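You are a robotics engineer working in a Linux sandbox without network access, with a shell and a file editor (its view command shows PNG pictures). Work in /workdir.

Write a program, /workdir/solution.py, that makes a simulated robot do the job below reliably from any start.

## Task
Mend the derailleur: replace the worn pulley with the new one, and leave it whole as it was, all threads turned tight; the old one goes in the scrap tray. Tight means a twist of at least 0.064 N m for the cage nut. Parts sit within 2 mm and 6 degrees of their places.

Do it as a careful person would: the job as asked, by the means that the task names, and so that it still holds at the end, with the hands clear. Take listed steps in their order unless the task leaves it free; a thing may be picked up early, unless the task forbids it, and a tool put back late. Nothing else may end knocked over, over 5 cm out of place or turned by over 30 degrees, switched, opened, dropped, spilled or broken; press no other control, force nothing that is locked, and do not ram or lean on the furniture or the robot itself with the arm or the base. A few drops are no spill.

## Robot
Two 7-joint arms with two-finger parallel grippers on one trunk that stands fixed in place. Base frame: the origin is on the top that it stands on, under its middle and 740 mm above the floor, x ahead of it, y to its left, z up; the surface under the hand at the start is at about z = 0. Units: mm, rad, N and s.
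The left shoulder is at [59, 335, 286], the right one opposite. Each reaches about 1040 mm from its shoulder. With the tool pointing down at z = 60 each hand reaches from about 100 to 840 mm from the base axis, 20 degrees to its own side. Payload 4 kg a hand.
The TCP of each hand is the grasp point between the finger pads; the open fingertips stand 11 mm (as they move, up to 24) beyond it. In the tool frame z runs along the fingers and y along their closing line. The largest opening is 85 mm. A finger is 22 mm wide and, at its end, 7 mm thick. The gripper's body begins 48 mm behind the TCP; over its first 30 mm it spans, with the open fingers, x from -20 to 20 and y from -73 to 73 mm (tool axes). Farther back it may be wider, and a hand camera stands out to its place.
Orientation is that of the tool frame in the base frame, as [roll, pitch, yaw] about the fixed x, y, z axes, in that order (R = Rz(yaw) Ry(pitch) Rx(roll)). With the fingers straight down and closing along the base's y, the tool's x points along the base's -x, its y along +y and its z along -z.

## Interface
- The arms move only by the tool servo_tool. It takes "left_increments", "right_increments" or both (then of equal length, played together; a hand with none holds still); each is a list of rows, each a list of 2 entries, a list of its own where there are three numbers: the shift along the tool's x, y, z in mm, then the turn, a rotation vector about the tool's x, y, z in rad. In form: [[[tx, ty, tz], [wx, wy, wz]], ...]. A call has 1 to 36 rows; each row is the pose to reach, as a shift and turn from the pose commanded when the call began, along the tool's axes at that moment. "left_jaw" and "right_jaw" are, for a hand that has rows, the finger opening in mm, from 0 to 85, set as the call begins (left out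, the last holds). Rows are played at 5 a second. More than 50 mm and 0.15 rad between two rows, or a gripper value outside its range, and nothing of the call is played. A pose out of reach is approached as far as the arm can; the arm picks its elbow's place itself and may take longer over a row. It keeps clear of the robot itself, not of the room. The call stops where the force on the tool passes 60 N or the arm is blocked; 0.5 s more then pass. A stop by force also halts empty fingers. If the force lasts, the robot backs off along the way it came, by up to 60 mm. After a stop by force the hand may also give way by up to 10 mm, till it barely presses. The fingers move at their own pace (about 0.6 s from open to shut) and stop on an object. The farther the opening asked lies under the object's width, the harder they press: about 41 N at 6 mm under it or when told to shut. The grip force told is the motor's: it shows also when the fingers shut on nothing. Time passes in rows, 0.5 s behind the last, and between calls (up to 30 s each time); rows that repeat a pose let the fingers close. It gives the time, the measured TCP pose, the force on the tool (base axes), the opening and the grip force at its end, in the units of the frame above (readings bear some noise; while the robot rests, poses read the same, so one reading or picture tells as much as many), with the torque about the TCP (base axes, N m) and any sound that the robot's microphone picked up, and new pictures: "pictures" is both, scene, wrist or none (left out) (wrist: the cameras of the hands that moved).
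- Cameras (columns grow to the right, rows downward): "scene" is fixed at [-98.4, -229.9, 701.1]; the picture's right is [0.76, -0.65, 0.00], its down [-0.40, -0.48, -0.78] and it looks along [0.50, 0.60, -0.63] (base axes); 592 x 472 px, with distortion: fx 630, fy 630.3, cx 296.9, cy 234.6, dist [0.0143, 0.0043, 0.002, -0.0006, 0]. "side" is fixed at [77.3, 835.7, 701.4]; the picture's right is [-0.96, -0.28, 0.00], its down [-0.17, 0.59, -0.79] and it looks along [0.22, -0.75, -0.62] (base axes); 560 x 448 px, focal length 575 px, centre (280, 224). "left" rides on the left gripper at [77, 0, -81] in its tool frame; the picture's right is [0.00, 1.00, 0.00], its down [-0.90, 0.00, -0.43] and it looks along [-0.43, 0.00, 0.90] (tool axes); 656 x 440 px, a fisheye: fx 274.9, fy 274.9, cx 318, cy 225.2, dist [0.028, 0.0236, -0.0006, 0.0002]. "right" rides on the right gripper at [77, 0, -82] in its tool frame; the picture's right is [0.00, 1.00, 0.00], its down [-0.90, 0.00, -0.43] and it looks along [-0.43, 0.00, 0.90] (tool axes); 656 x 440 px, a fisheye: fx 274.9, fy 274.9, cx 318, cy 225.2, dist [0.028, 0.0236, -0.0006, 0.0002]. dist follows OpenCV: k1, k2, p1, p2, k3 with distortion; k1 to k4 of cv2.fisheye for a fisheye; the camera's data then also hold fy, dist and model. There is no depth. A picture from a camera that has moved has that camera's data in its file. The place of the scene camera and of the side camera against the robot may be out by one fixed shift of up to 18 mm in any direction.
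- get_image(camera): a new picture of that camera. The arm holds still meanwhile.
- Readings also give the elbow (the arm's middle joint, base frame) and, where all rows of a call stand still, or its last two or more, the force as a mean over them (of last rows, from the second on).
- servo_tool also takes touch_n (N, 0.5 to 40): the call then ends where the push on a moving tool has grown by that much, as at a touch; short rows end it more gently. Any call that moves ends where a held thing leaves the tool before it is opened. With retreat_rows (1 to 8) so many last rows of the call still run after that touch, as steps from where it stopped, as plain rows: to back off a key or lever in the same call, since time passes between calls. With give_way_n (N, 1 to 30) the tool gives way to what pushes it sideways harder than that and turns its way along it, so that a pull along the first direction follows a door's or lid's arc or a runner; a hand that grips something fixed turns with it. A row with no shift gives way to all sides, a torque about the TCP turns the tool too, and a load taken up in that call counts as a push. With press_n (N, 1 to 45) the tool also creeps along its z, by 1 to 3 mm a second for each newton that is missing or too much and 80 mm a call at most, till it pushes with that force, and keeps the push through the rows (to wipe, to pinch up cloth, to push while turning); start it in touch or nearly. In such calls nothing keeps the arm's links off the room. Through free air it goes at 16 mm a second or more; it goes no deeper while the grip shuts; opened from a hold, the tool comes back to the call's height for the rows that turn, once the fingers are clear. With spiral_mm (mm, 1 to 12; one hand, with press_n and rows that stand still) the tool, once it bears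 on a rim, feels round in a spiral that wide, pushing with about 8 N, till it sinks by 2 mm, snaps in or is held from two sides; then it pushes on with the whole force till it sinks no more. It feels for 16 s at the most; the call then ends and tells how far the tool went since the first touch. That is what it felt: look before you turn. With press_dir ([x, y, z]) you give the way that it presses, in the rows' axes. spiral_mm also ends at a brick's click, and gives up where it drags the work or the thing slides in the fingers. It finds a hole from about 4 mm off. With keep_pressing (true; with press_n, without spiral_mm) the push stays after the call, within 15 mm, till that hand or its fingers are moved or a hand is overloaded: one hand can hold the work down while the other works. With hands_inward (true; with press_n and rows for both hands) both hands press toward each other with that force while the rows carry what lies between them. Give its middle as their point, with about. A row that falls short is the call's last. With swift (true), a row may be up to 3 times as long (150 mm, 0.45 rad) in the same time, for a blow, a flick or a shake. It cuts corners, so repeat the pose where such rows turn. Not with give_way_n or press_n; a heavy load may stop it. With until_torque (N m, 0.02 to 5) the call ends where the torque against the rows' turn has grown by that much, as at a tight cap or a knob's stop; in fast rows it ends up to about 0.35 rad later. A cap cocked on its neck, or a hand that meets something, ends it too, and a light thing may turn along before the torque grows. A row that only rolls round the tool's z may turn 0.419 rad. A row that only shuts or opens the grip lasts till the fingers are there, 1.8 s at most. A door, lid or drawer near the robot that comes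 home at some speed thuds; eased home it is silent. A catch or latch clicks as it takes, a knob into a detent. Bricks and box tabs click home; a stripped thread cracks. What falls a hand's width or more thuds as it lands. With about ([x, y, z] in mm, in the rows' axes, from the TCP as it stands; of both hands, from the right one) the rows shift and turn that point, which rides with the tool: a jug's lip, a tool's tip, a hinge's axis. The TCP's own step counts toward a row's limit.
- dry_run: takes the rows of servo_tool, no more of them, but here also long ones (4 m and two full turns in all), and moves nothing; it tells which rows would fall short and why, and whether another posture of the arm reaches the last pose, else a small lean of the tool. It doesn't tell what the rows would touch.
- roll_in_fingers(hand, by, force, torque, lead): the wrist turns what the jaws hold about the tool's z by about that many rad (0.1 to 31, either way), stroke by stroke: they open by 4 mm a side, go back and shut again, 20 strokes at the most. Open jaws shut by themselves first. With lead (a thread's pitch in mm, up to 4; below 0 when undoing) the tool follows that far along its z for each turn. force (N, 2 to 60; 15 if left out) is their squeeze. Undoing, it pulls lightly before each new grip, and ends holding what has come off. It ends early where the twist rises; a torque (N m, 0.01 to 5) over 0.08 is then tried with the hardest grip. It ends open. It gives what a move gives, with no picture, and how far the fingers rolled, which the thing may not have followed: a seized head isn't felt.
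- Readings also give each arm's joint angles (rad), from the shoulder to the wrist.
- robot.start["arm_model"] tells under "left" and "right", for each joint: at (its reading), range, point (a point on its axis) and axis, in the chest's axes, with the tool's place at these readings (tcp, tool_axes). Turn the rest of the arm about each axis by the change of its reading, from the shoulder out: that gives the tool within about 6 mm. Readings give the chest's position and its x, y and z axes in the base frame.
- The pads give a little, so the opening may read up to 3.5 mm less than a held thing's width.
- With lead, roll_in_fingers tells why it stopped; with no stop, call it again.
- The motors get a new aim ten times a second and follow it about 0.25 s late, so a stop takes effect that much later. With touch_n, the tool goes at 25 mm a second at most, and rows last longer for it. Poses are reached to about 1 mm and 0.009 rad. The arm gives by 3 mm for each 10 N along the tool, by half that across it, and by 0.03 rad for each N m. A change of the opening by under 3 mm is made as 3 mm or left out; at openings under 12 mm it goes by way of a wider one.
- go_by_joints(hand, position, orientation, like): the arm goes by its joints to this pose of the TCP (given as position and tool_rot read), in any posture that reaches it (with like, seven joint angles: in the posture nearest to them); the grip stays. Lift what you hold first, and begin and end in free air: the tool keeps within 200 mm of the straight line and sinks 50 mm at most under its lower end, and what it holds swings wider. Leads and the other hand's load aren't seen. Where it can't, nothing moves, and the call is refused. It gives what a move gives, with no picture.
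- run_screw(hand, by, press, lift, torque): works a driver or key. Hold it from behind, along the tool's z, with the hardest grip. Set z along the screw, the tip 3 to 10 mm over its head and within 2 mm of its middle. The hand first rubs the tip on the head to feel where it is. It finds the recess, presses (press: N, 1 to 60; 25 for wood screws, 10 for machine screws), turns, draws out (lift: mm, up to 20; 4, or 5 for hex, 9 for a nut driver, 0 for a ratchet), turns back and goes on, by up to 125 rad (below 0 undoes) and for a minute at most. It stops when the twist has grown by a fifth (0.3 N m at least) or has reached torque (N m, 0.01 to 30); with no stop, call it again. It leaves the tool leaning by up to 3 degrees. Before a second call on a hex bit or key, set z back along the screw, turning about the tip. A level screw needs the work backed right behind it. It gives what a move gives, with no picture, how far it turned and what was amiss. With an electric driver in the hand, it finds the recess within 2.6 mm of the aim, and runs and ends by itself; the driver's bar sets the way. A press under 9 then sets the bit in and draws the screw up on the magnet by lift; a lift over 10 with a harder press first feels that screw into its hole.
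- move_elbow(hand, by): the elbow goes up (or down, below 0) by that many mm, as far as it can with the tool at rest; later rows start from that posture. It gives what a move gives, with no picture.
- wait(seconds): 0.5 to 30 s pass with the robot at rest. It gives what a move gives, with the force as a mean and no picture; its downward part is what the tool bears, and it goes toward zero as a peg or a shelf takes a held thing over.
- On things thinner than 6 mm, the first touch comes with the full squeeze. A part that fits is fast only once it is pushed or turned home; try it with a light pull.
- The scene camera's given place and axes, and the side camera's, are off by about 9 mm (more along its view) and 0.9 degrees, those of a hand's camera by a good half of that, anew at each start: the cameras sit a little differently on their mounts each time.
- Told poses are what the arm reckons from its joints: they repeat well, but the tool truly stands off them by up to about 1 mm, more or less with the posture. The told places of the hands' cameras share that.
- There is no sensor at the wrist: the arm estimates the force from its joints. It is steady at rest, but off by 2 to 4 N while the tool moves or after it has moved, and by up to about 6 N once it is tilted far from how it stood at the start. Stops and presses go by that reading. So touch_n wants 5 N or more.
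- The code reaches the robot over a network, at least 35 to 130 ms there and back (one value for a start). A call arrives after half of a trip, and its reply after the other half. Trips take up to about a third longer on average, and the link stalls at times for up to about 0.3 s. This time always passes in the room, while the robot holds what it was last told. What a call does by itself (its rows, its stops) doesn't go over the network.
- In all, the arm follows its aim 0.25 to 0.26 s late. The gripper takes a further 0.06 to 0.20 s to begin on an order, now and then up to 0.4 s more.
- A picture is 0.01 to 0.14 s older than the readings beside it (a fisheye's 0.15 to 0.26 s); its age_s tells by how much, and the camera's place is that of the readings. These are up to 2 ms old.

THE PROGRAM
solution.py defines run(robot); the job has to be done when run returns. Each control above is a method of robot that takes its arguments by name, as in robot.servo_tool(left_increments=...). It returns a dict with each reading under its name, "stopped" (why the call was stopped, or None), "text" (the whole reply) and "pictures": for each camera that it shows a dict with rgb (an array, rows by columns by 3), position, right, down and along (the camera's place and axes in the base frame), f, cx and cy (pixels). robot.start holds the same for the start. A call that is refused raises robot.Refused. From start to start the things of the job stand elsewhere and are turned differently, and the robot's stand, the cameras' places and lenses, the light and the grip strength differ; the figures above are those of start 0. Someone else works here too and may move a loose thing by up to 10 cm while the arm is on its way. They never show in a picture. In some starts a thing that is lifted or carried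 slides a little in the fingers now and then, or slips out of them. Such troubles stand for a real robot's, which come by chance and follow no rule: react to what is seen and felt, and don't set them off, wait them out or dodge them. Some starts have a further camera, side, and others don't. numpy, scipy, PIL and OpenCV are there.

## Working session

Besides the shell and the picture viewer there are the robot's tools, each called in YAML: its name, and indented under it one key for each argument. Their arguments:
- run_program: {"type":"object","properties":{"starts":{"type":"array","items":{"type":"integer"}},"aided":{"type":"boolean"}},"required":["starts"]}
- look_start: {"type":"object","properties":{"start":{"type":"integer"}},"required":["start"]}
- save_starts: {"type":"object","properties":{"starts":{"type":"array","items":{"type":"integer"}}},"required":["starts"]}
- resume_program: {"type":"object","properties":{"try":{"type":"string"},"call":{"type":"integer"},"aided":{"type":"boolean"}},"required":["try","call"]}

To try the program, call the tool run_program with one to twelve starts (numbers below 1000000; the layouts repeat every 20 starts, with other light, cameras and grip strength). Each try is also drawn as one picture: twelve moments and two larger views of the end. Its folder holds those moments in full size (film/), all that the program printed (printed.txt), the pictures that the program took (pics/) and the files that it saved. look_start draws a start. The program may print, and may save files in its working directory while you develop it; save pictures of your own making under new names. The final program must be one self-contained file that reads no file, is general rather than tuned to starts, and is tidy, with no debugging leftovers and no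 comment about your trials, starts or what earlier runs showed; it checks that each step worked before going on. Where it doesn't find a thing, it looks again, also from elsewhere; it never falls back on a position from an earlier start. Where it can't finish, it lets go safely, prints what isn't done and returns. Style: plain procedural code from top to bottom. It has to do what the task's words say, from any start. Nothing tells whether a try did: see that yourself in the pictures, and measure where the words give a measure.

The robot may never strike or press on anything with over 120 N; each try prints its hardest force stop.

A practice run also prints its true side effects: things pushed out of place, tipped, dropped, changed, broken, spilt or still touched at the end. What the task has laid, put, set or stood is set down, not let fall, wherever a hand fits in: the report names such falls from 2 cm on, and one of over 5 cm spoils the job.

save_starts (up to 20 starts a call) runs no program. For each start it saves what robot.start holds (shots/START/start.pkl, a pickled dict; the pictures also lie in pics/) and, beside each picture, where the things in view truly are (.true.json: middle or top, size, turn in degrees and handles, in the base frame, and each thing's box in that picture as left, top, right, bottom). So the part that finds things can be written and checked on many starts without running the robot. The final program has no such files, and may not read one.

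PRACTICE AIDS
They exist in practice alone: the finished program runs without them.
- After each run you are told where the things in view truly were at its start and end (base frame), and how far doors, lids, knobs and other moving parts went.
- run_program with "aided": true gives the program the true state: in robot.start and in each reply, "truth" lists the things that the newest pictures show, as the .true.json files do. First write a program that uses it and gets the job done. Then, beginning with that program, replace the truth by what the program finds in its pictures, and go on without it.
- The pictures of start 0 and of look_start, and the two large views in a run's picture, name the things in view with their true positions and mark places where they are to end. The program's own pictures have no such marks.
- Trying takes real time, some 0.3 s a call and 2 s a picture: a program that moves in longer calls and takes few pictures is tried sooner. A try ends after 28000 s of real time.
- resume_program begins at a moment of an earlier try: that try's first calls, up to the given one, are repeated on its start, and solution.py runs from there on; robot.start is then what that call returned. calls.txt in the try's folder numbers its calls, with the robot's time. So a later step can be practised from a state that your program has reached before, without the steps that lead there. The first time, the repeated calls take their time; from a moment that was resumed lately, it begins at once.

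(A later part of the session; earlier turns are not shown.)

View /workdir/runs/029_start321/film.png

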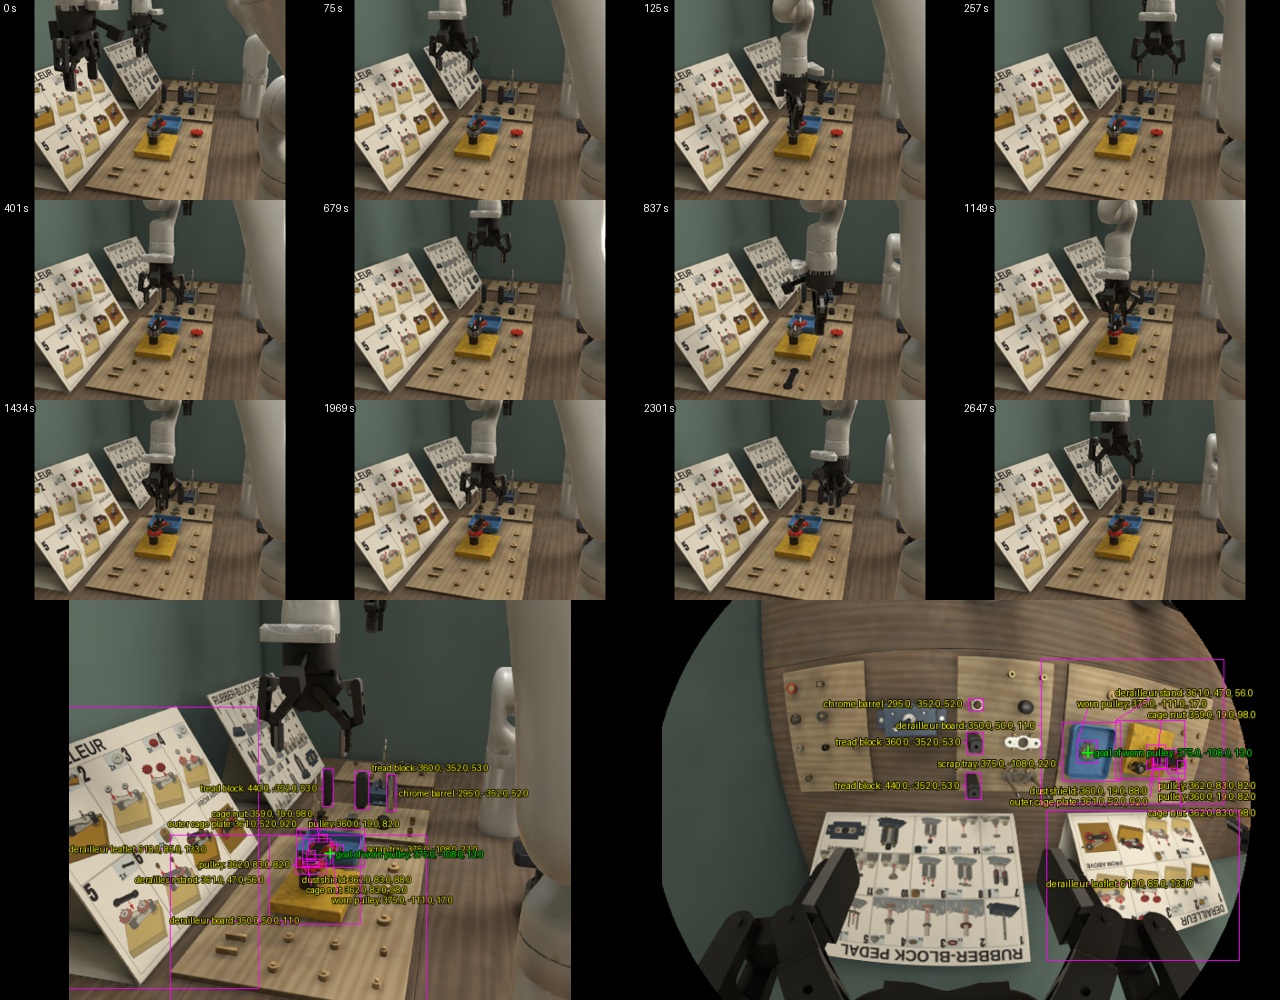

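```bash
cd /workdir && sed -n 1,560p solution.py
```

```text
"""Replace the worn pulley of the derailleur, with the left arm and its hand camera.

Lengths are in mm and angles in rad. A part's place is the middle of its underside.
"""
from contextlib import suppress
from functools import lru_cache
from itertools import combinations, product
from types import SimpleNamespace

import cv2
import numpy as np
from scipy import ndimage
from scipy.optimize import least_squares
from scipy.spatial.transform import Rotation

# Sizes of the work. Levels count from the top of the outer cage plate.
PLATE_OVER_TABLE = 93.6
STUD_LEVEL, LOW_LEVEL, STAND_LEVEL, BOARD_LEVEL = 9.0, -35.0, -64.6, -84.1
STRAY_SHIELD_LEVEL = -5.4
STAND_HALF, TRAY_HALF = (64.7, 54.8), (55.0, 50.0)
TRAY_RIM, TRAY_FLOOR, PEG_SHOULDER, PEG_TOP = 25.0, 4.0, 8.0, 13.0
STUD_OFFSET = 32.0
THREAD_LENGTH, THREAD_PITCH = 5.0, 0.8
THREAD_TURN = 2 * np.pi * THREAD_LENGTH / THREAD_PITCH

# How the arm works.
TRAVEL_LEVEL, SURVEY_LEVEL, SEARCH_HEIGHT = 52.0, 165.0, 320.0
SHOULDER, CAMERA = np.array([59.0, 335.0, 286.0]), np.array([77.0, 0.0, -81.0])
UPPER_ARM, FOREARM, WRIST_TO_TCP = 420.8, 314.4, 310.0
THIN_GAP, THICK_GAP = 0.4, 1.3
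TOUCH = 6.0
DRAG = 30.0
STROKE = 4 * np.pi / 3
TIGHT = 0.15
MAP_HALF = 300
CORNERS = np.array([(1, 1), (-1, 1), (-1, -1), (1, -1), (1, 1)])


class Failed(Exception):
    """A step that could not be done."""


class Lost(Exception):
    """A part is not where it should be."""


# ---------------------------------------------------------------- geometry

def at(xy, z):
    return np.array([xy[0], xy[1], z], float)


def turned(points, angle):
    """Points of the plane, turned about the origin."""
    c, s = np.cos(angle), np.sin(angle)
    return np.asarray(points, float) @ np.array([[c, s], [-s, c]])


def nearest(angle, period, wanted):
    """The angle, changed by whole periods so that it lies nearest to the wanted one."""
    return angle + period * np.round((wanted - angle) / period)


def beside(points, middle, turn, half):
    """How far points lie beside a level rectangle, seen from above; below 0 within it."""
    return (np.abs(turned(points[..., :2] - middle[:2], -turn)) - half).max(-1)


def down(yaw, lean=0.0):
    """Tool axes with the fingers down, leaning about their closing line."""
    return Rotation.from_euler("ZY", [yaw, -lean]).as_matrix() @ np.diag([-1.0, 1.0, -1.0])


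def tip_length(opening):
    """How far the fingertips stand beyond the TCP."""
    return np.sqrt(57.5 ** 2 - (opening / 2 - 5.5) ** 2) - 33.8


def ring(radius, x=0.0):
    """An outline holds a row for each edge point: x, y, the outward normal, and two depths (see sunk)."""
    angles = np.linspace(0, 2 * np.pi, max(16, int(2 * np.pi * radius)), endpoint=False)
    normals = np.c_[np.cos(angles), np.sin(angles)]
    return np.c_[normals * radius + [x, 0], normals, 0 * normals]


def edge(a, b, step=1.0):
    a, b = np.array(a, float), np.array(b, float)
    length = np.linalg.norm(b - a)
    count = max(1, round(length / step))
    points = a + np.outer((np.arange(count) + 0.5) / count, b - a)
    return np.c_[points, np.tile(turned((b - a) / length, -np.pi / 2), (count, 1)), 0 * points]


def sunk(outline, upper, lower):
    """A wall between two depths under the top: its lower edge is the one seen where it faces the camera."""
    return outline + [0, 0, 0, 0, upper, lower]


def rectangle(half, corner):
    x, y = half
    return np.vstack([edge((s * (x - corner), s * y), (-s * (x - corner), s * y), 2.0) for s in (1, -1)]
                     + [edge((s * x, -s * (y - corner)), (s * x, s * (y - corner)), 2.0) for s in (1, -1)])


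def turned_outline(outline, angle):
    return np.c_[turned(outline[:, :2], angle), turned(outline[:, 2:4], angle), outline[:, 4:]]


def repeated(outline, count):
    return np.vstack([turned_outline(outline, 2 * np.pi * k / count) for k in range(count)])


def filled(discs, thick):
    """Some 200 points that fill a flat part made of discs, each given by its place along x and its radius."""
    x, y = np.meshgrid(*[np.arange(-45, 45, 0.25)] * 2)
    within = np.any([np.hypot(x - middle, y) < radius for middle, radius in discs], 0)
    stride = round(np.sqrt(within.sum() / 200))
    x, y, within = x[::stride, ::stride], y[::stride, ::stride], within[::stride, ::stride]
    return np.c_[x[within], y[within], thick * (np.arange(within.sum()) * 0.618 % 1 - 0.5)]


def describe_parts():
    """Each outline lies so that the fingers close along its y; that repeats with the period."""
    def part(name, outline, least, period, discs, thick, width, seat):
        half = max(middle + radius for middle, radius in discs)
        return SimpleNamespace(name=name, outline=outline, least=least, period=period, points=filled(discs, thick),
                               thick=thick, width=width, half=half, seat=seat, grain=0.5 if width > 30 else 0.25,
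                               gap=THICK_GAP if thick > 5 else THIN_GAP, stud=None, place=None, turn=0.0, spot=None)

    nut = np.vstack([repeated(edge((2.9, 6), (-2.9, 6)), 6), ring(2.8)])
    end = ring(11.9, STUD_OFFSET)
    plate = sunk(repeated(np.vstack([end[end[:, 0] > 24], edge((22, 7.8), (-22, 7.8))]), 2), 0, 4)
    bar = [(x, 7.8) for x in range(-24, 25, 4)] + [(-STUD_OFFSET, 11.9), (STUD_OFFSET, 11.9)]
    shield = np.vstack([sunk(ring(11.8), 0.3, 2.5), ring(4.3)])
    tooth = np.vstack([edge((2.7, 18.6), (1.3, 22.0)), edge((1, 22.3), (-1, 22.3)),
                       edge((-1.3, 22.0), (-2.7, 18.6)), edge((-3.4, 17.9), (-6.8, 16.9))])
    hub = np.vstack([ring(15.6), ring(6.1), ring(4.3)])
    pulley = np.vstack([sunk(repeated(tooth, 11), 1.7, 6.3), hub])
    parts = SimpleNamespace(
        nuts=[part(name + " cage nut", nut, 0.55, np.pi / 3, [(0, 6.5)], 9.0, 12.0, 0.0) for name in ("first", "second")],
        plate=part("cage plate", plate, 0.45, np.pi, bar, 4.0, 15.8, -4.0),
        shield=part("dust shield", shield, 0.4, None, [(0, 11.8)], 3.6, 23.0, -8.0),
        worn=part("worn pulley", hub, 0.35, None, [(0, 20.0)], 8.0, 44.0, -16.0),
        new=part("new pulley", pulley, 0.35, np.pi / 11, [(0, 21.0)], 8.0, 43.7, -16.0))
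    parts.all = [*parts.nuts, parts.plate, parts.shield, parts.worn, parts.new]
    return parts


# ---------------------------------------------------------------- pictures

def view_of(picture, mount):
    """A hand picture with its camera's pose, put right by the mount's shift and turn."""
    axes = np.array([picture["right"], picture["down"], picture["along"]], float)
    return SimpleNamespace(picture=picture, eye=picture["position"] + mount[:3] @ axes,
                           axes=Rotation.from_rotvec(mount[3:]).as_matrix() @ axes)


def project(view, points):
    lens = view.picture
    q = (points - view.eye) @ view.axes.T
    radius = np.hypot(q[..., 0], q[..., 1]) + 1e-9
    angle = np.arctan2(radius, q[..., 2])
    scale = angle * np.polyval([*lens["dist"][3::-1], 1.0], angle ** 2) / radius
    return np.stack([lens["cx"] + lens["f"] * scale * q[..., 0], lens["cy"] + lens["fy"] * scale * q[..., 1]], -1)


def sight_line(view, points, z):
    """The points at height z that show at the same pixels."""
    return view.eye + (points - view.eye) * (z - view.eye[2]) / (points[..., 2:] - view.eye[2])


def top_view(view, middle, half, grain, turn=0.0):
    """The picture laid on the level plane through middle; unturned, rows run along x and columns along y."""
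    steps = np.arange(-half, half + grain / 2, grain)
    xy = turned(np.stack(np.meshgrid(steps, steps, indexing="ij"), -1), turn)
    pixels = project(view, middle + np.dstack([xy, 0 * xy[..., 0]])).astype(np.float32)
    return cv2.remap(view.picture["rgb"], pixels[..., 0], pixels[..., 1], cv2.INTER_CUBIC).astype(np.float32)


def match(view, outline, guess, search, turns=(0.0,), grain=0.25, tone=lambda image: np.sqrt(image + 4)):
    """Fit an outline to the edges on the level plane through guess. The score runs from 0 to 1."""
    half = np.ceil(np.hypot(outline[:, 0], outline[:, 1]).max() + 2 * outline[:, 5].max() + search + 10 * grain)
    image = tone(top_view(view, guess, half, grain))
    gx, gy = (4 * ndimage.gaussian_filter(image, (1.2, 1.2, 0), order=order) for order in ((1, 0, 0), (0, 1, 0)))
    tensor = [(gx * gx).sum(2), (gx * gy).sum(2), (gy * gy).sum(2)]

    def across(xx, xy, yy, nx, ny):
        return np.sqrt(np.maximum(xx * nx * nx + 2 * xy * nx * ny + yy * ny * ny, 0))

    def as_seen(angle):
        points = turned_outline(outline, angle)
        slant = (view.eye[:2] - guess[:2] - points[:, :2]) / (view.eye[2] - guess[2])
        depth = np.where((slant * points[:, 2:4]).sum(1) > 0, points[:, 5], points[:, 4])
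        return points[:, :2] + np.clip(slant, -2, 2) * depth[:, None], points[:, 2:4]

    strengths = [across(*tensor, np.cos(a), np.sin(a)) for a in np.arange(16) * np.pi / 16]
    votes = [np.maximum(strengths[k] - strengths[k - 8], 0) for k in range(16)]
    votes = [vote ** 2 / (vote ** 2 + 0.7) for vote in votes]
    reach, score = int(search / grain), -1.0
    for angle in turns:
        xy, normals = as_seen(angle)
        cells = np.round((xy + half) / grain).astype(int)
        ways = np.round(np.arctan2(normals[:, 1], normals[:, 0]) * 16 / np.pi).astype(int) % 16
        total = sum(votes[k][i - reach:i + reach + 1, j - reach:j + reach + 1] for (i, j), k in zip(cells, ways))
        if total.max() / len(xy) > score:
            score, turn = total.max() / len(xy), angle
            shift = (np.array(np.unravel_index(total.argmax(), total.shape)) - reach) * grain

    offsets = np.arange(-4, 4.1, 0.5) * grain
    for _ in range(4):
        xy, normals = as_seen(turn)
        cells = (xy[:, None] + shift + normals[:, None] * offsets[:, None] + half) / grain
        profile = across(*(ndimage.map_coordinates(t, [cells[..., 0], cells[..., 1]], order=1) for t in tensor),
                         normals[:, :1], normals[:, 1:])
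        peak = np.clip(profile.argmax(1), 1, len(offsets) - 2)
        before, top, after = (profile[np.arange(len(xy)), peak + k] for k in (-1, 0, 1))
        good = (top >= before) & (top >= after)
        gaps = offsets[peak] + good * 0.25 * grain * (before - after) / np.minimum(before - 2 * top + after, -1e-6)
        slopes = np.c_[normals, xy[:, 0] * normals[:, 1] - xy[:, 1] * normals[:, 0]]
        step = np.zeros(3)
        for _ in range(5):
            weights = good * top / (top + 1) / (1 + ((gaps - slopes @ step) / grain) ** 2)
            step = np.linalg.solve((slopes.T * weights) @ slopes + 1e-3 * np.eye(3), slopes.T @ (weights * gaps))
        shift, turn = shift + step[:2], turn + step[2]
    return SimpleNamespace(place=guess + at(shift, 0), turn=turn, score=score)


def turns_of(part):
    """The turns at which a part's outline has to be tried."""
    if part.period is None:
        return [0.0]
    whole = 2 * part.period if part.period < 0.5 else part.period
    return np.linspace(0, whole, int(whole * part.half / 0.5), endpoint=False)


def best_fit(view, part, top, search, raises=(0.0,)):
    """The best fit of a part whose top shows near this point; it may lie higher by one of the raises."""
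    return max((match(view, part.outline, sight_line(view, top, top[2] + up), search, turns_of(part), part.grain)
                for up in raises), key=lambda fit: fit.score)


def nut_on_its_side(view, top):
    """The fit of a nut that lies on one of its flats, with its bore along the outline's x."""
    half = np.vstack([edge((4.4, 3.4), (-4.4, 3.4)), edge((4.5, -3.4), (4.5, 3.4)),
                      sunk(edge((4.4, 6.8), (-4.4, 6.8)), 6, 6)])
    return match(view, repeated(half, 2), top, 6, np.arange(0, np.pi, 0.07))


def yellowness(image):
    r, g, b = np.moveaxis(image, -1, 0)
    return (np.minimum(r, g) - b - np.abs(r - g) / 2) / (r + g + 30)


def yellow_tone(image):
    """Shows the stand's outline without the shading on its bevel."""
    return 50 * np.clip(yellowness(ndimage.gaussian_filter(image, (1, 1, 0))), 0.04, 0.2)[..., None]


def redness(image):
    r, g, b = np.moveaxis(image, -1, 0)
    return (r - np.maximum(g, b)) / (r + g + 30)


def blueness(image):
    r, g, b = np.moveaxis(image, -1, 0)
    return (b - r) / (r + b + 30)


def patches(view, colour, least, middle, half, area):
    """The middles of the patches of one colour that cover about this area, the largest first."""
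    mask = ndimage.gaussian_filter(colour(top_view(view, middle, half, 2.0)), 1.0) > least
    count, _, stats, centres = cv2.connectedComponentsWithStats(mask.astype(np.uint8))
    found = [k for k in range(1, count) if 0.25 * area < 4 * stats[k, 4] < 1.8 * area]
    found.sort(key=lambda k: -stats[k, 4])
    return [middle + at(2 * centres[k][::-1] - half, 0) for k in found[:10]]


def rectangles(view, colour, least, middle, half, size, corner):
    """The coloured rectangles of this size in a picture, the best fit first."""
    fits = [match(view, rectangle(size, corner), guess, 35, np.arange(0, np.pi, 0.03), 1.5)
            for guess in patches(view, colour, least, middle, half, 4 * size[0] * size[1])]
    return sorted((fit for fit in fits if fit.score > 0.6), key=lambda fit: -fit.score)


def crossing(view_a, a, view_b, b):
    """Where the two cameras' lines of sight through a and b meet, and by how much they miss."""
    rays = np.array([a - view_a.eye, view_b.eye - b]).T
    along = np.linalg.lstsq(rays, view_b.eye - view_a.eye, rcond=None)[0]
    near_a, near_b = view_a.eye + along[0] * rays[:, 0], view_b.eye - along[1] * rays[:, 1]
    return (near_a + near_b) / 2, np.linalg.norm(near_a - near_b)


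# ---------------------------------------------------------------- the arm

def measured(job, hand="left"):
    return (np.array(job.reading[hand + "_position"], float),
            Rotation.from_euler("xyz", job.reading[hand + "_tool_rot"]).as_matrix())


def opening(job):
    return job.reading["left_gripper_width"]


def easy_yaw(xy):
    """The yaw at which the wrist is in the middle of its range: the camera faces away from the shoulder."""
    return np.arctan2(xy[1] - SHOULDER[1], xy[0] - SHOULDER[0]) - np.pi


def yaw_and_lean(job):
    """The yaw is counted the way round that the wrist is wound."""
    yaw, wound = np.arctan2(-job.R[0, 1], job.R[1, 1]), job.reading["left_joint angles"][6]
    return nearest(yaw, 2 * np.pi, easy_yaw(job.p) - wound), np.arcsin(-job.R[2, 0])


def posture_for(p, R):
    """The joint angles for a pose, with the elbow over the line from the shoulder to the wrist."""
    wrist = p - WRIST_TO_TCP * R[:, 2] - SHOULDER
    elbow = np.arccos(np.clip((wrist @ wrist - UPPER_ARM ** 2 - FOREARM ** 2) / (2 * UPPER_ARM * FOREARM), -1, 1))
    swing = np.arctan2(wrist[1], wrist[0])
    bow = np.arctan2(np.hypot(*wrist[:2]), wrist[2]) - np.angle(UPPER_ARM + FOREARM * np.exp(1j * elbow))
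    hand = Rotation.from_euler("ZY", [swing, bow + elbow]).inv() * Rotation.from_matrix(R * [-1, -1, 1])
    return np.r_[-swing, bow, 0, elbow, hand.as_euler("ZYZ")]


def reachable(p, R):
    elbow, twist, bend, roll = posture_for(p, R)[3:]
    return 0.79 < elbow < 2.49 and abs(twist) < 1.3 and bend > 0.1 and abs(roll) < 2.9


def note(job, reading):
    """Keep a reading, and notice when a held part has gone."""
    job.reading = reading
    if job.held and (opening(job) < job.held.width / 2 or "left the tool" in (reading["stopped"] or "")):
        job.held = None
        job.p, job.R = measured(job)
        raise Lost("slipped out of the fingers")


def servo(job, rows, jaw=None, **options):
    """Play rows and keep track of the commanded pose. Gives the reason of a stop, or None."""
    if jaw is not None:
        options["left_jaw"] = float(min(jaw, 85))
    rows = [[[float(v) for v in half] for half in row] for row in rows]
    reading = job.robot.servo_tool(left_increments=rows, **options)
    job.p, job.R = job.p + job.R @ rows[-1][0], job.R @ Rotation.from_rotvec(rows[-1][1]).as_matrix()
    note(job, reading)
    stopped = reading["stopped"] or ("out of reach" if "out of reach" in reading["text"] else None)
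    if stopped or "press_n" in options:
        job.p, job.R = measured(job)
    return stopped


def move(job, p, yaw=None, lean=None, step=30.0, **options):
    """Go along a straight line. Gives the reason of a stop, or None."""
    start, (yaw0, lean0) = job.p, yaw_and_lean(job)
    yaw, lean = yaw0 if yaw is None else yaw, lean0 if lean is None else lean
    count = int(max(np.linalg.norm(p - start) / step, np.hypot(yaw - yaw0, lean - lean0) / 0.13)) + 1
    for shares in np.array_split(np.arange(1, count + 1) / count, (count + 21) // 22):
        rows = [[job.R.T @ (start + t * (p - start) - job.p),
                 Rotation.from_matrix(job.R.T @ down(yaw0 + t * (yaw - yaw0), lean0 + t * (lean - lean0))).as_rotvec()]
                for t in shares]
        stopped = servo(job, rows, **options)
        if stopped:
            return stopped
    return None


def feel(job, z, step=1.0, force=TOUCH):
    """Go up or down to a height, but stop at a touch. Tells whether there was one."""
    return bool(move(job, at(job.p, z), step=step, touch_n=force))


def set_jaw(job, jaw):
    servo(job, [[[0, 0, 0], [0, 0, 0]]], jaw)


def legs_to(job, p, yaw, lean):
    """The legs of the way to a pose. Where the straight way is out of reach, the hand turns upright over the stand."""
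    between = np.linspace([*job.p, *yaw_and_lean(job)], [*p, yaw, lean], 8)[1:-1]
    if not job.stand or all(reachable(pose[:3], down(*pose[3:])) for pose in between):
        return [(p, yaw, lean)]
    over = at(job.stand.place, p[2])
    return [(over, None, 0.0), (over, yaw, 0.0), (p, yaw, lean)]


def fly(job, p, yaw, lean=0.0, jaw=None):
    """Rise clear of the work and go to a pose at least that high."""
    lowest = job.level + TRAVEL_LEVEL + (job.held.slack if job.held else 0)
    p, R = at(p, max(p[2], lowest)), down(yaw, lean)
    if job.p[2] < lowest - 2 and move(job, at(job.p, lowest), step=20):
        raise Failed("the hand was stopped while rising")
    for leg in legs_to(job, p, yaw, lean):
        if move(job, *leg, jaw=jaw) not in (None, "out of reach"):
            raise Failed("the hand was stopped on its way")

    # A last step by joints clears what the rows left over, and brings the elbow back over the line to the wrist.
    with suppress(job.robot.Refused):
        reading = job.robot.go_by_joints(hand="left", position=p.tolist(), like=posture_for(p, R).tolist(),
                                         orientation=Rotation.from_matrix(R).as_euler("xyz").tolist())
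        job.p, job.R = p, R
        note(job, reading)
    if np.linalg.norm(measured(job)[0] - p) > 8:
        job.p, job.R = measured(job)
        raise Failed("the hand did not reach its place")


def look(job):
    """A picture from the hand, once it has come to rest."""
    for _ in range(6):
        p, R = measured(job)
        note(job, job.robot.wait(seconds=0.5))
        if np.linalg.norm(measured(job)[0] - p) < 0.15 and np.abs(measured(job)[1] - R).max() < 0.0015:
            break
    reply = job.robot.get_image(camera="left")
    return view_of(reply["pictures"]["left"], job.mount)


def look_at(job, target, yaw, height=None, jaw=None):
    """Look at a point from above, leaning the tool only where the arm is short of room."""
    height = height or job.level + TRAVEL_LEVEL
    for lean in np.arange(0, 0.61, 0.05):
        R = down(yaw, lean)
        sight = R @ [-0.17, 0.0, 1.0]
        p = target - R @ CAMERA
        p = p + sight * (height - p[2]) / sight[2]
        if reachable(p, R):
            fly(job, p, yaw, lean, jaw)
            return look(job)
    return None


def rest_right_arm(job):
    """Raise the idle hand and take it aside, only as far as the work needs: a wall may stand close by."""
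    p, R = measured(job, "right")
    shift = R.T @ (np.array([350.0, min(p[1], job.stand.place[1] - 450), 400.0]) - p)
    count = int(np.linalg.norm(shift) / 35) + 1
    note(job, job.robot.servo_tool(right_increments=[[(shift * k / count).tolist(), [0, 0, 0]]
                                                     for k in range(1, count + 1)]))


# ---------------------------------------------------------------- finding the work

def stud_place(job, stud, level):
    """A point on the upright through a point of the stand."""
    return at(job.stand.place[:2] + turned(stud, job.stand.turn), job.level + level)


def find_stand(job):
    """Find the yellow stand from high up; it has to show at the same place from two viewpoints."""
    table = np.array([400.0, 200.0, job.level + STAND_LEVEL])
    view = view_of(job.robot.start["pictures"]["left"], job.mount)
    yaw = -np.pi / 2
    for spot in ((340, 300), (340, 0), (340, 550), (500, 150), (500, 450), None):
        for first in rectangles(view, yellowness, 0.1, table, 520, STAND_HALF, 4):
            closer = look_at(job, first.place, yaw, SEARCH_HEIGHT)
            for second in rectangles(closer, yellowness, 0.1, first.place, 120, STAND_HALF, 4) if closer else []:
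                if np.linalg.norm(second.place - first.place) < 25 and abs(np.sin(second.turn - first.turn)) < 0.08:
                    second.turn = nearest(second.turn, np.pi, easy_yaw(second.place) + 0.55 * np.pi)
                    job.stand = second
                    return
        if spot:
            fly(job, at(spot, SEARCH_HEIGHT), yaw)
            view = look(job)
    raise Failed("the derailleur's stand was not found")


def sight_nuts(job, view):
    """The tops of both nuts in a picture, or None. The camera may stand higher or lower than told."""
    turns = job.stand.turn + np.arange(-0.08, 0.09, 0.02)
    stand = match(view, rectangle(STAND_HALF, 4), job.stand.place, 20, turns, 1.5, yellow_tone)
    tops = np.array([at(stand.place[:2] + turned([x, 0], stand.turn), job.level + STUD_LEVEL)
                     for x in (-STUD_OFFSET, STUD_OFFSET)])
    best, least = None, 0.4
    for up in (0, -7, 7, -14, 14):
        fits = [best_fit(view, job.parts.nuts[0], top, 15, [up]) for top in tops]
        amiss = np.linalg.norm(fits[1].place - fits[0].place - (tops[1] - tops[0]))
        if min(fit.score for fit in fits) > least and amiss < 4:
            best, least = np.array([fit.place for fit in fits]), min(fit.score for fit in fits)
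        if least > 0.65:
            break
    return best


def solve_mount(job, sightings):
    """How the camera sits on the hand and where the nuts stand, and by how many pixels the pictures then disagree."""
    def misfit(values):
        tops = np.c_[values[6:].reshape(2, 2), np.full(2, job.level + STUD_LEVEL)]
        errors = [(project(view_of(view.picture, values[:6]), tops) - project(view, seen)).ravel()
                  for view, seen, _ in sightings]
        return np.concatenate(errors + [values[:3] / 15, values[3:6] / 0.03])

    solved = least_squares(misfit, np.r_[np.zeros(6), sightings[-1][1][:, :2].ravel()], loss="soft_l1", f_scale=0.5,
                           x_scale=[1, 1, 1, 0.005, 0.005, 0.005, 1, 1, 1, 1])
    return SimpleNamespace(mount=solved.x[:6], nuts=solved.x[6:].reshape(2, 2), error=np.abs(solved.fun).max())


def agreeing_sightings(job):
    """Look at the nuts from several sides, until five pictures agree; two of them must be taken with the hand turned."""
    middle, yaw = at(job.stand.place, job.level + STUD_LEVEL), job.stand.turn
    round_about = np.sign(easy_yaw(middle) - yaw) * np.pi / 2
    sightings = []
    for aside, higher, quarters in ((40, 40, 0), (0, 0, 2), (0, 0, 1), (-40, 0, 0), (0, 0, 0), (-25, 15, 1),
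                                    (25, 15, 2), (20, 15, 0), (-25, 15, 2), (25, 25, 1), (-20, 25, 0)):
        view = look_at(job, middle + at(turned([0, aside], yaw), 0), yaw + quarters * round_about,
                       job.level + TRAVEL_LEVEL + higher, jaw=85)
        tops = view and sight_nuts(job, view)
        if tops is None:
            continue
        sightings.append((view, tops, quarters > 0))
        for five in combinations(sightings, 5):
            if sum(is_turned for *_, is_turned in five) >= 2 and solve_mount(job, five).error < 2:
                return five
    raise Failed("the cage nuts were not seen alike from all sides")


def calibrate(job):
    """Learn the height of the plate, how the camera sits on the hand and where the studs are."""
    sightings = agreeing_sightings(job)
    fly(job, at(solve_mount(job, sightings).nuts.mean(0), 0), job.stand.turn, jaw=0)
    higher = land(job, job.level + tip_length(0))
    if abs(higher) > 6:
        raise Failed("the cage plate was not felt between the nuts")
    job.level += higher
    solved = solve_mount(job, sightings)
    job.mount = solved.mount

    view = sight_stand(job, jaw=85)
    studs = turned(solved.nuts - job.stand.place[:2], -job.stand.turn)
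    reds = [hub_redness(view, stud_place(job, stud, job.parts.worn.seat + job.parts.worn.thick)) for stud in studs]
    if abs(reds[0] - reds[1]) < 0.06:
        raise Failed("the worn pulley could not be told from the good one")
    parts, studs = job.parts, studs[np.argsort(reds)]
    parts.worn.stud = parts.new.stud = parts.shield.stud = parts.nuts[0].stud = studs[0]
    parts.nuts[1].stud, parts.plate.stud = studs[1], studs.mean(0)


def hub_redness(view, top):
    """How red a pulley is in the band that shows round its shield."""
    steps = np.arange(-18, 18.1, 0.5)
    radius = np.hypot(*np.meshgrid(steps, steps))
    return np.median(redness(top_view(view, top, 18, 0.5))[(radius > 13.5) & (radius < 17.5)])


def sight_stand(job, jaw=None):
    """Measure the loose stand anew, always from the same side. Gives the picture."""
    outline = rectangle(STAND_HALF, 4)
    for _ in range(4):
        before = job.stand
        view = look_at(job, at(before.place, job.level - 12), before.turn, jaw=jaw)
        if view is None:
            break
        rough = match(view, outline, at(before.place, job.level + STAND_LEVEL), 12,
                      before.turn + np.arange(-0.1, 0.11, 0.02), 1.0)
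        fine = match(view, outline, rough.place, 2, [rough.turn], 0.5, yellow_tone)
        if fine.score < 0.45:
            find_stand(job)
            job.stand.turn = nearest(job.stand.turn, np.pi, before.turn)
            continue
        job.stand = fine
        if np.linalg.norm(fine.place[:2] - before.place[:2]) < 4:
```

```bash
cd /workdir && sed -n 560,1000p solution.py
```

```text
        if np.linalg.norm(fine.place[:2] - before.place[:2]) < 4:
            return view
    raise Failed("the stand could not be measured")


def whereabouts(job, part):
    """The place and the turn of a part, loose or on its stud."""
    return (stud_place(job, part.stud, part.seat), job.stand.turn) if part.place is None else (part.place, part.turn)


def body(job, part):
    """Points that fill a part where it is now."""
    place, turn = whereabouts(job, part)
    return place + np.c_[turned(part.points[:, :2], turn), part.points[:, 2] + part.thick / 2]


def derailleur(job):
    """The stand, the linkage, the cage, the good pulley and the studs as upright boxes: top, turn and half size."""
    side = np.sign(job.parts.nuts[1].stud[0])
    return [(stud_place(job, side * np.array(middle), level), job.stand.turn + turn, half)
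            for middle, level, turn, half in (
                ((0, 0), STAND_LEVEL, 0, STAND_HALF), ((16, 22), -26, 0.36, (51, 13)), ((0, 0), -16, 0, (44, 12)),
                ((STUD_OFFSET, 0), -4, 0, (22, 22)), ((STUD_OFFSET, 0), STUD_LEVEL, 0, (4, 4)),
                ((-STUD_OFFSET, 0), STUD_LEVEL, 0, (4, 4)))]


def tray_walls(tray):
    """The eight corners of each wall of the tray."""
    corners = turned(CORNERS * TRAY_HALF, tray.turn)
    return np.array([[tray.place + at(share * corner, -depth) for corner in corners[k:k + 2]
                      for share, depth in product((0.9, 1), (0, TRAY_RIM))] for k in range(4)])


def look_round(job, level=SURVEY_LEVEL):
    """Pictures of the whole board, always from the same places."""
    views = [look_at(job, job.board.middle + at(turned(spot, job.board.turn), 0), job.board.turn, job.level + level,
                     None if job.held else 85) for spot in ((130, 0), (0, -110), (-160, 0), (0, 75), (-40, 0))]
    return [view for view in views if view]


def survey(job):
    """Keep pictures of the board, with a map and the places of the things on it, to tell later what has changed."""
    board, views = job.board, look_round(job)
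    bare = (np.sum([bare_in(view, board.middle) for view in views], 0) >= 2) & (beside(board.cells, *board.outline) < 0)
    find_tray(job, views)
    if job.parts.new.place is not None:
        find_new_pulley(job, views)
    board.bare = bare.copy()
    job.surveys.append(SimpleNamespace(views=views, bare=bare, stand=job.stand, walls=tray_walls(job.tray),
                                       bodies=[body(job, part) for part in job.parts.all]))


def cells_of(job, points):
    """Where points lie in the maps of the board, which have mm cells along the base's axes."""
    cells = np.clip(np.round(points[..., :2] - job.board.middle[:2]).astype(int) + MAP_HALF, 0, 2 * MAP_HALF)
    return cells[..., 0], cells[..., 1]


def bare_in(view, middle):
    """The cells in which a picture shows the plain board that surrounds the stand."""
    image = np.log(top_view(view, middle, MAP_HALF, 1.0) + 8)
    grey = image.mean(2)
    gx, gy = (ndimage.gaussian_filter(grey, 1.3, order=order) for order in ((1, 0), (0, 1)))
    xx, xy, yy = (ndimage.gaussian_filter(v, 2.0) for v in (gx * gx, gx * gy, gy * gy))
    cornered = np.sqrt(np.maximum((xx + yy) / 2 - np.hypot((xx - yy) / 2, xy), 0))
    tint = ndimage.gaussian_filter(image - grey[..., None], (1.5, 1.5, 0))
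    radius = np.hypot(*(np.indices(grey.shape) - MAP_HALF))
    near = (radius > 90) & (radius < 125) & (image.max(2) > np.log(30))
    off_colour = np.linalg.norm(tint - np.median(tint[near], 0), axis=2)
    bare = (cornered < 3.5 * np.median(cornered[near])) & (np.hypot(gx, gy) < 0.07) & (off_colour < 0.1)
    labels = ndimage.label(ndimage.binary_opening(bare, iterations=3))[0]
    return (labels > 0) & (labels == np.bincount(labels[near & (labels > 0)], minlength=1).argmax())


def board_edge(views, middle, turn):
    """How far the board reaches from the stand one way: to the first long straight edge that two pictures show."""
    strengths = []
    for view in views:
        image = np.log(top_view(view, middle, MAP_HALF, 1.0, turn)[MAP_HALF + 75:, MAP_HALF - 120:MAP_HALF + 120] + 8)
        low, high = np.percentile(ndimage.gaussian_filter(image, (1.5, 1.5, 0), order=(1, 0, 0)), [35, 65], axis=1)
        strengths.append(np.linalg.norm(np.clip(0, low, high), axis=1))
    return 77 + np.argmax(np.r_[np.sort(strengths, 0)[-2], 1] > 0.025)


def board_outline(views, middle, turn):
    """The board's middle, turn and half size."""
    ahead, back = np.array([board_edge(views, middle, turn + k * np.pi / 2) for k in range(4)]).reshape(2, 2)
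    return middle + at(turned((ahead - back) / 2, turn), 0), turn, (ahead + back) / 2


def find_tray(job, views):
    """Note where the tray stands. Tells whether one of the pictures shows it."""
    for view in views:
        trays = rectangles(view, blueness, 0.12, job.board.middle + [0, 0, TRAY_RIM], 340, TRAY_HALF, 12)
        if trays and trays[0].score > 0.75:
            trays[0].turn = nearest(trays[0].turn, np.pi, job.tray.turn if job.tray else 0)
            job.tray = trays[0]
            return True
    return False


def find_new_pulley(job, views):
    """Note where the loose red pulley lies. Tells whether one of the pictures shows it."""
    pulley = job.parts.new
    top = job.board.middle + [0, 0, pulley.thick]
    for view in views:
        good_one = sight_line(view, stud_place(job, job.parts.nuts[1].stud, pulley.seat), top[2])
        for guess in patches(view, redness, 0.15, top, MAP_HALF, 1200):
            fit = np.linalg.norm(guess - good_one) > 45 and best_fit(view, pulley, guess, 10, (0, PEG_SHOULDER))
            if fit and fit.score > pulley.least:
                pulley.place, pulley.turn = fit.place - [0, 0, pulley.thick], fit.turn
                return True
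    return False


def ground(job, points):
    """The height of the table, the board or the stand under these points."""
    on_stand = beside(points, job.stand.place, job.stand.turn, STAND_HALF) < 0
    on_board = beside(points, *job.board.outline) < 0
    return job.level + np.where(on_stand, STAND_LEVEL, np.where(on_board, BOARD_LEVEL, -PLATE_OVER_TABLE))


def hidden_by(job, view, bodies, margin=5):
    """The cells in front of which these bodies show in a picture."""
    hidden = np.zeros(job.board.bare.shape, np.uint8)
    for points in bodies:
        cells = np.stack(cells_of(job, sight_line(view, points, job.board.middle[2]))[::-1], 1)
        for thickness in (-1, 2 * margin + 1):
            cv2.drawContours(hidden, [cv2.convexHull(cells.astype(np.int32))], 0, 1, thickness)
    return hidden > 0


def moved_along(job, view, stand, level):
    """An earlier view, shifted by as much as the stand has moved since, as that shows at one level."""
    old, new = (sight_line(view, at(one.place, job.level + level), job.board.middle[2]) for one in (stand, job.stand))
    turn = Rotation.from_euler("z", job.stand.turn - stand.turn).as_matrix()
    return SimpleNamespace(picture=view.picture, eye=new + turn @ (view.eye - old), axes=view.axes @ turn.T)


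def change_map(job, part, view, past):
    """Votes for the cells that have changed since a survey, and against the others. Known changes have no say."""
    earlier = min(past.views, key=lambda old: np.linalg.norm(old.eye - view.eye))
    shifted = [moved_along(job, earlier, past.stand, level) for level in (STAND_LEVEL, -10)]
    now, *thens = (np.log(ndimage.gaussian_filter(top_view(v, job.board.middle, MAP_HALF, 1.0), (0.7, 0.7, 0)) + 15)
                   for v in (view, earlier, *shifted))
    dark = np.maximum(now, thens[0]).max(2) < np.log(45)
    now -= (cv2.medianBlur(np.clip(128 + 100 * (now - thens[0]), 0, 255).astype(np.uint8), 71) - 128.0) / 100
    window = np.ones((3, 3), np.uint8)
    change = np.min([np.maximum(now - cv2.dilate(then, window), cv2.erode(then, window) - now).max(2) for then in thens], 0)

    known = [np.vstack(pair) for pair in zip(past.walls, tray_walls(job.tray)) if np.ptp(pair, axis=0).max() > 2]
    for other, old in zip(job.parts.all, past.bodies):
        if other is part:
            former_place = hidden_by(job, view, [old])
        elif np.abs(body(job, other) - old).max() > 3:
            known += [old, body(job, other)]
    votes = np.where(dark | hidden_by(job, view, known), 0, np.clip((change - 0.12) / 0.1, -0.7, 1))
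    votes = np.where(former_place, 0 if past is job.surveys[0] else change_map(job, part, view, job.surveys[0]), votes)
    votes[[0, -1]] = votes[:, [0, -1]] = -1
    return votes.astype(np.float32)


def fit_pose(job, part, views, maps, misses):
    """The pose in which a part gathers the most votes in all the pictures, by a random search that narrows.

    What would lie behind the cage or the linkage gets no vote.
    """
    def score(centres, turns):
        axes = turns.as_matrix()
        points = centres[:, None] + part.points @ axes.transpose(0, 2, 1)
        total = 0
        for view, votes, screen in zip(views, maps, screens):
            sight = view.eye - centres
            facing = np.abs((sight * axes[..., 2]).sum(1)) / np.linalg.norm(sight, axis=1)
            shown = facing + np.sqrt(1 - facing ** 2) * part.thick / part.width
            cells = cells_of(job, sight_line(view, points, job.board.middle[2]))
            behind = screen[cells] & (points[..., 2] < job.level + LOW_LEVEL)
            total = total + shown * np.where(behind, 0, votes[cells]).mean(1)
        buried = np.maximum(ground(job, points) - points[..., 2], 0).mean(1)
        afar = np.maximum(beside(centres, *job.board.outline) - 30, 0)
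        missed = sum(np.linalg.norm(centres - miss, axis=1) < 1.5 * part.half + 5 for miss in misses)
        return total / len(views) - 0.5 * buried - 0.005 * afar - 0.05 * (1 - np.abs(axes[:, 2, 2])) - 0.2 * missed

    tops = [[top + at(corner, 0) for corner in turned(CORNERS * half, turn)] for top, turn, half in derailleur(job)[1:]]
    screens = [hidden_by(job, view, np.array(tops), 0) for view in views]
    random, seeds = np.random.default_rng(), [np.zeros((0, 3))]
    for view, votes in zip(views, maps):
        cells = np.argwhere(cv2.blur(votes, (5, 5)) > 0.3) - MAP_HALF
        if len(cells):
            points = job.board.middle + np.c_[random.choice(cells, 2500), np.zeros(2500)]
            seeds.append(sight_line(view, points, job.board.middle[2] + 100 * random.random((2500, 1)) ** 2))
    centres = np.vstack(seeds)
    if not len(centres):
        return None
    turns = (Rotation.from_rotvec(random.normal(0, 0.25, centres.shape))
             * Rotation.from_euler("z", random.uniform(0, np.pi, (len(centres), 1))))
    for spread in np.geomspace(1, 0.06, 20):
        best = np.repeat(np.argsort(-score(centres, turns))[:100], 10)
        moved = spread * (np.arange(1000) % 10 > 0)[:, None]
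        centres = centres[best] + moved * random.normal(0, 1, (1000, 3)) * [part.half / 4, part.half / 4, 6]
        turns = Rotation.from_rotvec(moved * random.normal(0, 0.3, (1000, 3))) * turns[best]
    return SimpleNamespace(centre=centres[0], axes=turns[0].as_matrix(), score=score(centres[:1], turns[:1])[0])


def search_for(job, part, misses, least):
    """Look over the board for a part, by what has changed lately or else since the start. Gives its pose, or None.

    Places where the fingers have missed it count for less.
    """
    sight_stand(job, jaw=85)
    views, best = look_round(job), None
    find_tray(job, views)
    for past, doubt in ((job.surveys[-1], 0.0), (job.surveys[0], 0.3)):
        pose = fit_pose(job, part, views, [change_map(job, part, view, past) for view in views], misses)
        if pose and pose.score - doubt > least:
            best, least = pose, pose.score - doubt
        if least > 0.4:
            break
    return best


def obstacles(job, part):
    """All that may be in the way of a hand that goes for a part, as upright boxes."""
    x, y = TRAY_HALF
    walls = [(job.tray.place + at(turned(middle, job.tray.turn), 0), job.tray.turn, half)
             for s in (1, -1) for middle, half in (((s * (x - 3), 0), (4, y)), ((0, s * (y - 3)), (x, 4)))]
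    others = [(place + [0, 0, other.thick], turn, (other.half, other.width / 2))
              for other in job.parts.all if other is not part for place, turn in [whereabouts(job, other)]]
    return derailleur(job) + walls + others


def relief(job, part, place):
    """The map's heights for a hand that goes to a place: small patches are pegs, and beyond the board things may rise."""
    beyond, board = beside(job.board.cells, *job.board.outline), job.board.middle[2]
    foot = max(17, beside(place, *job.board.outline) + 7)
    heights = np.where(beyond < 0, board, job.level - PLATE_OVER_TABLE + 1.3 * np.maximum(beyond - foot, 0))
    labels = ndimage.label(~job.surveys[0].bare)[0]
    heights[ndimage.binary_erosion((np.bincount(labels.ravel()) < 1500)[labels], iterations=2)] = board + PEG_TOP
    for box in obstacles(job, part):
        heights = np.maximum(heights, box[0][2] * (beside(job.board.cells, *box) < 0))
    return heights.astype(np.float32)


def widened(heights, margin):
    return cv2.dilate(heights, cv2.getStructuringElement(cv2.MORPH_ELLIPSE, (2 * margin + 1,) * 2))


@lru_cache
def hand_points(width, jaw):
    """Points of the fingers as they shut from jaw to width, and of the knuckles, the body, the camera and the wrist."""
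    blocks = [(-11, 11, width / 2, jaw / 2 + 7 + up / 3, tip_length(width) - up) for up in range(0, 31, 5)]
    blocks += [(-13, 13, width / 2, jaw / 2 + 22, -8), (-20, 20, 0, 73, -48), (45, 100, 0, 24, -62)]
    blocks += [(-45, 45, 0, 45, z) for z in range(-80, -330, -40)]
    return np.array([[x, side * y, z] for back, front, inner, outer, z in blocks for side in (1, -1)
                     for step in [2 if z > 0 else 5 if z > -70 else 20]
                     for x in np.linspace(back, front, int((front - back) / step) + 2)
                     for y in np.linspace(inner, outer, int((outer - inner) / max(step, 5)) + 2)])


def rises(job, maps, p, R, width, jaw):
    """How much higher than this pose the hand has to stay, by each of some maps of heights."""
    points = p + hand_points(width, jaw) @ R.T
    cells = cells_of(job, points)
    return np.array([max((heights[cells] - points[:, 2]).max(), 0) for heights in maps])


def footprint(part, yaw, margin):
    """The cells that a part and the open fingers cover."""
    cells = turned(np.moveaxis(np.indices((121, 121)) - 60, 0, -1), -yaw)
    x, y = np.abs(cells[..., 0]) - margin, np.abs(cells[..., 1]) - margin
    lengthways = max(part.half - max(12, part.width / 2), 0)
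    covered = np.hypot(np.maximum(x - lengthways, 0), np.maximum(y, 0)) < max(12, part.width / 2)
    return (covered | (x < 11) & (y < part.width / 2 + 12)).astype(np.uint8)


def covered_by(job, part, place, yaw, margin):
    """The same cells in the map of the board."""
    marked = np.zeros(job.board.bare.shape, np.uint8)
    marked[cells_of(job, place)] = 1
    return cv2.dilate(marked, footprint(part, yaw, margin)) > 0


def bare_spots(job, part, margin):
    """The places and yaws at which a part fits on the bare board. Its edges come last, above all the one by the leaflet."""
    bare, (middle, turn, half), spots = job.board.bare.copy(), job.board.outline, []
    for other in job.parts.all:
        if other is not part and other.spot:
            bare &= ~covered_by(job, other, *other.spot, 0)
    for aside in np.arange(-5, 3) * np.pi / 4:
        room = cv2.erode(bare.astype(np.uint8), footprint(part, job.stand.turn + aside, margin), borderValue=0)
        for xy in job.board.cells[::4, ::4][room[::4, ::4] > 0]:
            yaw = nearest(job.stand.turn + aside, 2 * np.pi, easy_yaw(xy))
            if abs(yaw - easy_yaw(xy)) < 2.4:
                outward = turned(xy - middle[:2], -turn) / half
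                spots.append((np.linalg.norm(outward) + max(outward[1] - 0.45, 0) + 0.06 * abs(aside), xy, yaw))
    return [(at(xy, middle[2]), yaw) for _, xy, yaw in sorted(spots, key=lambda spot: spot[0])]


def free_spot(job, part, lean, all_round=False):
    """Reserve a bare spot at which the hand has room, both leaning and upright, and if need be turned any way."""
    def has_room(place, R):
        p = grip_point(part, place + [0, 0, 11 * abs(R[2, 0])], R)
        return reachable(p, R) and not rises(job, maps, p, R, part.width, wide(part))[0]

    heights = relief(job, part, job.board.middle)
    for margin in (8, 5, 2):
        maps, quarters = [widened(heights, margin + 3)], range(4 if all_round and margin > 2 else 1)
        for place, yaw in bare_spots(job, part, margin):
            if has_room(place, down(yaw, lean)) and all(has_room(place, down(yaw + k * np.pi / 2)) for k in quarters):
                part.spot = place, yaw
                return part.spot
    raise Failed("there is no free spot for the " + part.name)


# ---------------------------------------------------------------- handling the parts

def wide(part):
    """The opening with which the fingers go round a part; for the shield they must stay over the pulley's hub."""
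    return part.width + (5.5 if part.name == "dust shield" else 9)


def grip_point(part, place, R):
    """The TCP with the fingertips just above a part's underside."""
    return place + [0, 0, part.gap] - R[:, 2] * tip_length(part.width)


def descend(job, z):
    """Go down to a height, the last of the way slowly. Tells whether the way was free."""
    return not (feel(job, z + 4, step=4) or feel(job, z)) and measured(job)[0][2] < z + 1.2


def land(job, z):
    """Go down to a touch that is expected at a height. Gives how far above that height it came."""
    feel(job, z + 4, step=4) or feel(job, z - 10)
    return measured(job)[0][2] - z


def shut_on(job, part, rough):
    """Shut the fingers. Tells whether their opening fits the part; in a rough grip a pulley may stand on its edge."""
    if part.width > 30:
        set_jaw(job, part.width - 10)
        if opening(job) < part.width - 8:
            # The fingertips reach farther as they shut on, and must not catch anything on their way.
            raised = job.p + [0, 0, tip_length(0) - tip_length(part.width)]
            if not rough or rises(job, [widened(relief(job, part, raised), 1)], raised, job.R, 0, part.width - 10)[0]:
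                return False
            move(job, raised)
    set_jaw(job, 0)
    narrowest = 0.6 * part.width if rough else part.width - 2.5
    return narrowest < opening(job) < part.width + 2.5 or part.width > 30 and abs(opening(job) - part.thick) < 1


def end_for_end(job, part, yaw):
    """Tells whether a grip at this yaw takes the plate the other way round than it came off."""
    return part is job.parts.plate and np.cos(yaw - whereabouts(job, part)[1]) < 0


def grip(job, part, place, slack=0.0):
    """Shut the fingers on a part and note how it sits in them, give or take slack. Tells whether they hold it."""
    if not shut_on(job, part, slack > 0):
        set_jaw(job, max(wide(part), opening(job) + 6))
        return False
    (p, R), (yaw, lean) = measured(job), yaw_and_lean(job)
    job.held = SimpleNamespace(part=part, offset=R.T @ (place - p) * [1, 0, 1], R=R, lean=lean, width=opening(job),
                               slack=slack, end_for_end=end_for_end(job, part, yaw))
    return True


def sits_well(job, view):
    """Measure the held part between the fingers. Tells whether it still sits as it was gripped."""
    held, (p, R) = job.held, measured(job)
    back = held.R @ R.T
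    as_gripped = SimpleNamespace(picture=view.picture, eye=back @ (view.eye - p), axes=view.axes @ back.T)
    top = held.R @ held.offset + [0, 0, held.part.thick]
    yaw = np.arctan2(-held.R[0, 1], held.R[1, 1])
    seen = match(as_gripped, held.part.outline, top, 6, turns_of(held.part) if held.part is job.parts.new else [yaw],
                 held.part.grain)
    shift = turned((seen.place - top)[:2], -yaw)
    if seen.score < 0.7 * held.part.least or np.abs(shift).max() > 2.2:
        return False
    held.offset[1] += shift[1]
    return True


def release(job):
    jaw, job.held = max(wide(job.held.part), job.held.width + 6), None
    set_jaw(job, jaw)
    feel(job, job.p[2] + 12, step=4, force=10)


def carry(job, place, yaw):
    """Bring the held part over a place. Gives the TCP's height with the part down on it."""
    p = place - down(yaw, job.held.lean) @ job.held.offset
    fly(job, p, yaw, job.held.lean)
    return p[2]


def park(job, all_round=False):
    """Set the held part down on the bare board."""
    part, slack = job.held.part, job.held.slack
    for _ in range(4):
        place, yaw = free_spot(job, part, job.held.lean, all_round)
        z = carry(job, place, yaw)
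        move(job, at(job.p, z + 36 + slack), step=20)
        if -7 < land(job, z) < 7 + slack:
            p, R = measured(job)
            part.place, part.turn = at(p + R @ job.held.offset, place[2]), yaw + np.pi * job.held.end_for_end
            release(job)
            return True
        job.board.bare &= ~covered_by(job, part, place, yaw, -5)
        part.spot = None
    raise Failed("the " + part.name + " could not be set down")


def yaws_for(place, turn, period):
    """The yaws within the wrist's range at which the fingers fit a part that is turned so."""
    easy, period = easy_yaw(place), period or np.pi / 12
    yaws = nearest(turn, period, easy) + period * np.arange(-12, 13)
    return yaws[np.abs(yaws - easy) < 2.6]


def choose_grip(job, part, grips):
    """The grip in reach whose pads get best at the part, also with some mm to spare, or None.

    Each grip is a place, a yaw, a lean, a shift along the tool's x, an opening and a cost of its own.
    """
    heights = relief(job, part, grips[0][0])
    maps, best, least = [widened(heights, margin) for margin in (1, 4, 8)], None, np.inf
    for place, yaw, lean, shift, jaw, cost in sorted(grips, key=lambda grip: grip[-1]):
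        if cost >= least:
            break
        R = down(yaw, lean)
        p = grip_point(part, place, R) + shift * R[:, 0]
        if reachable(p, R):
            heads = part.thick / 2 - part.gap - rises(job, maps, p, R, min(part.width, jaw), jaw)
            on_pads = np.minimum(heads * np.cos(lean), 11 - np.abs(shift + heads * np.sin(lean)))
            losses = np.maximum(min(part.thick / 2 - part.gap, 3) - on_pads, 0)
            cost += 15 * losses[0] + 5 * min(losses[1], 4) + 2 * min(losses[2], 4)
            if cost < least:
                best, least = SimpleNamespace(place=place, p=p, R=R, yaw=yaw, lean=lean, jaw=jaw), cost
    return best
```

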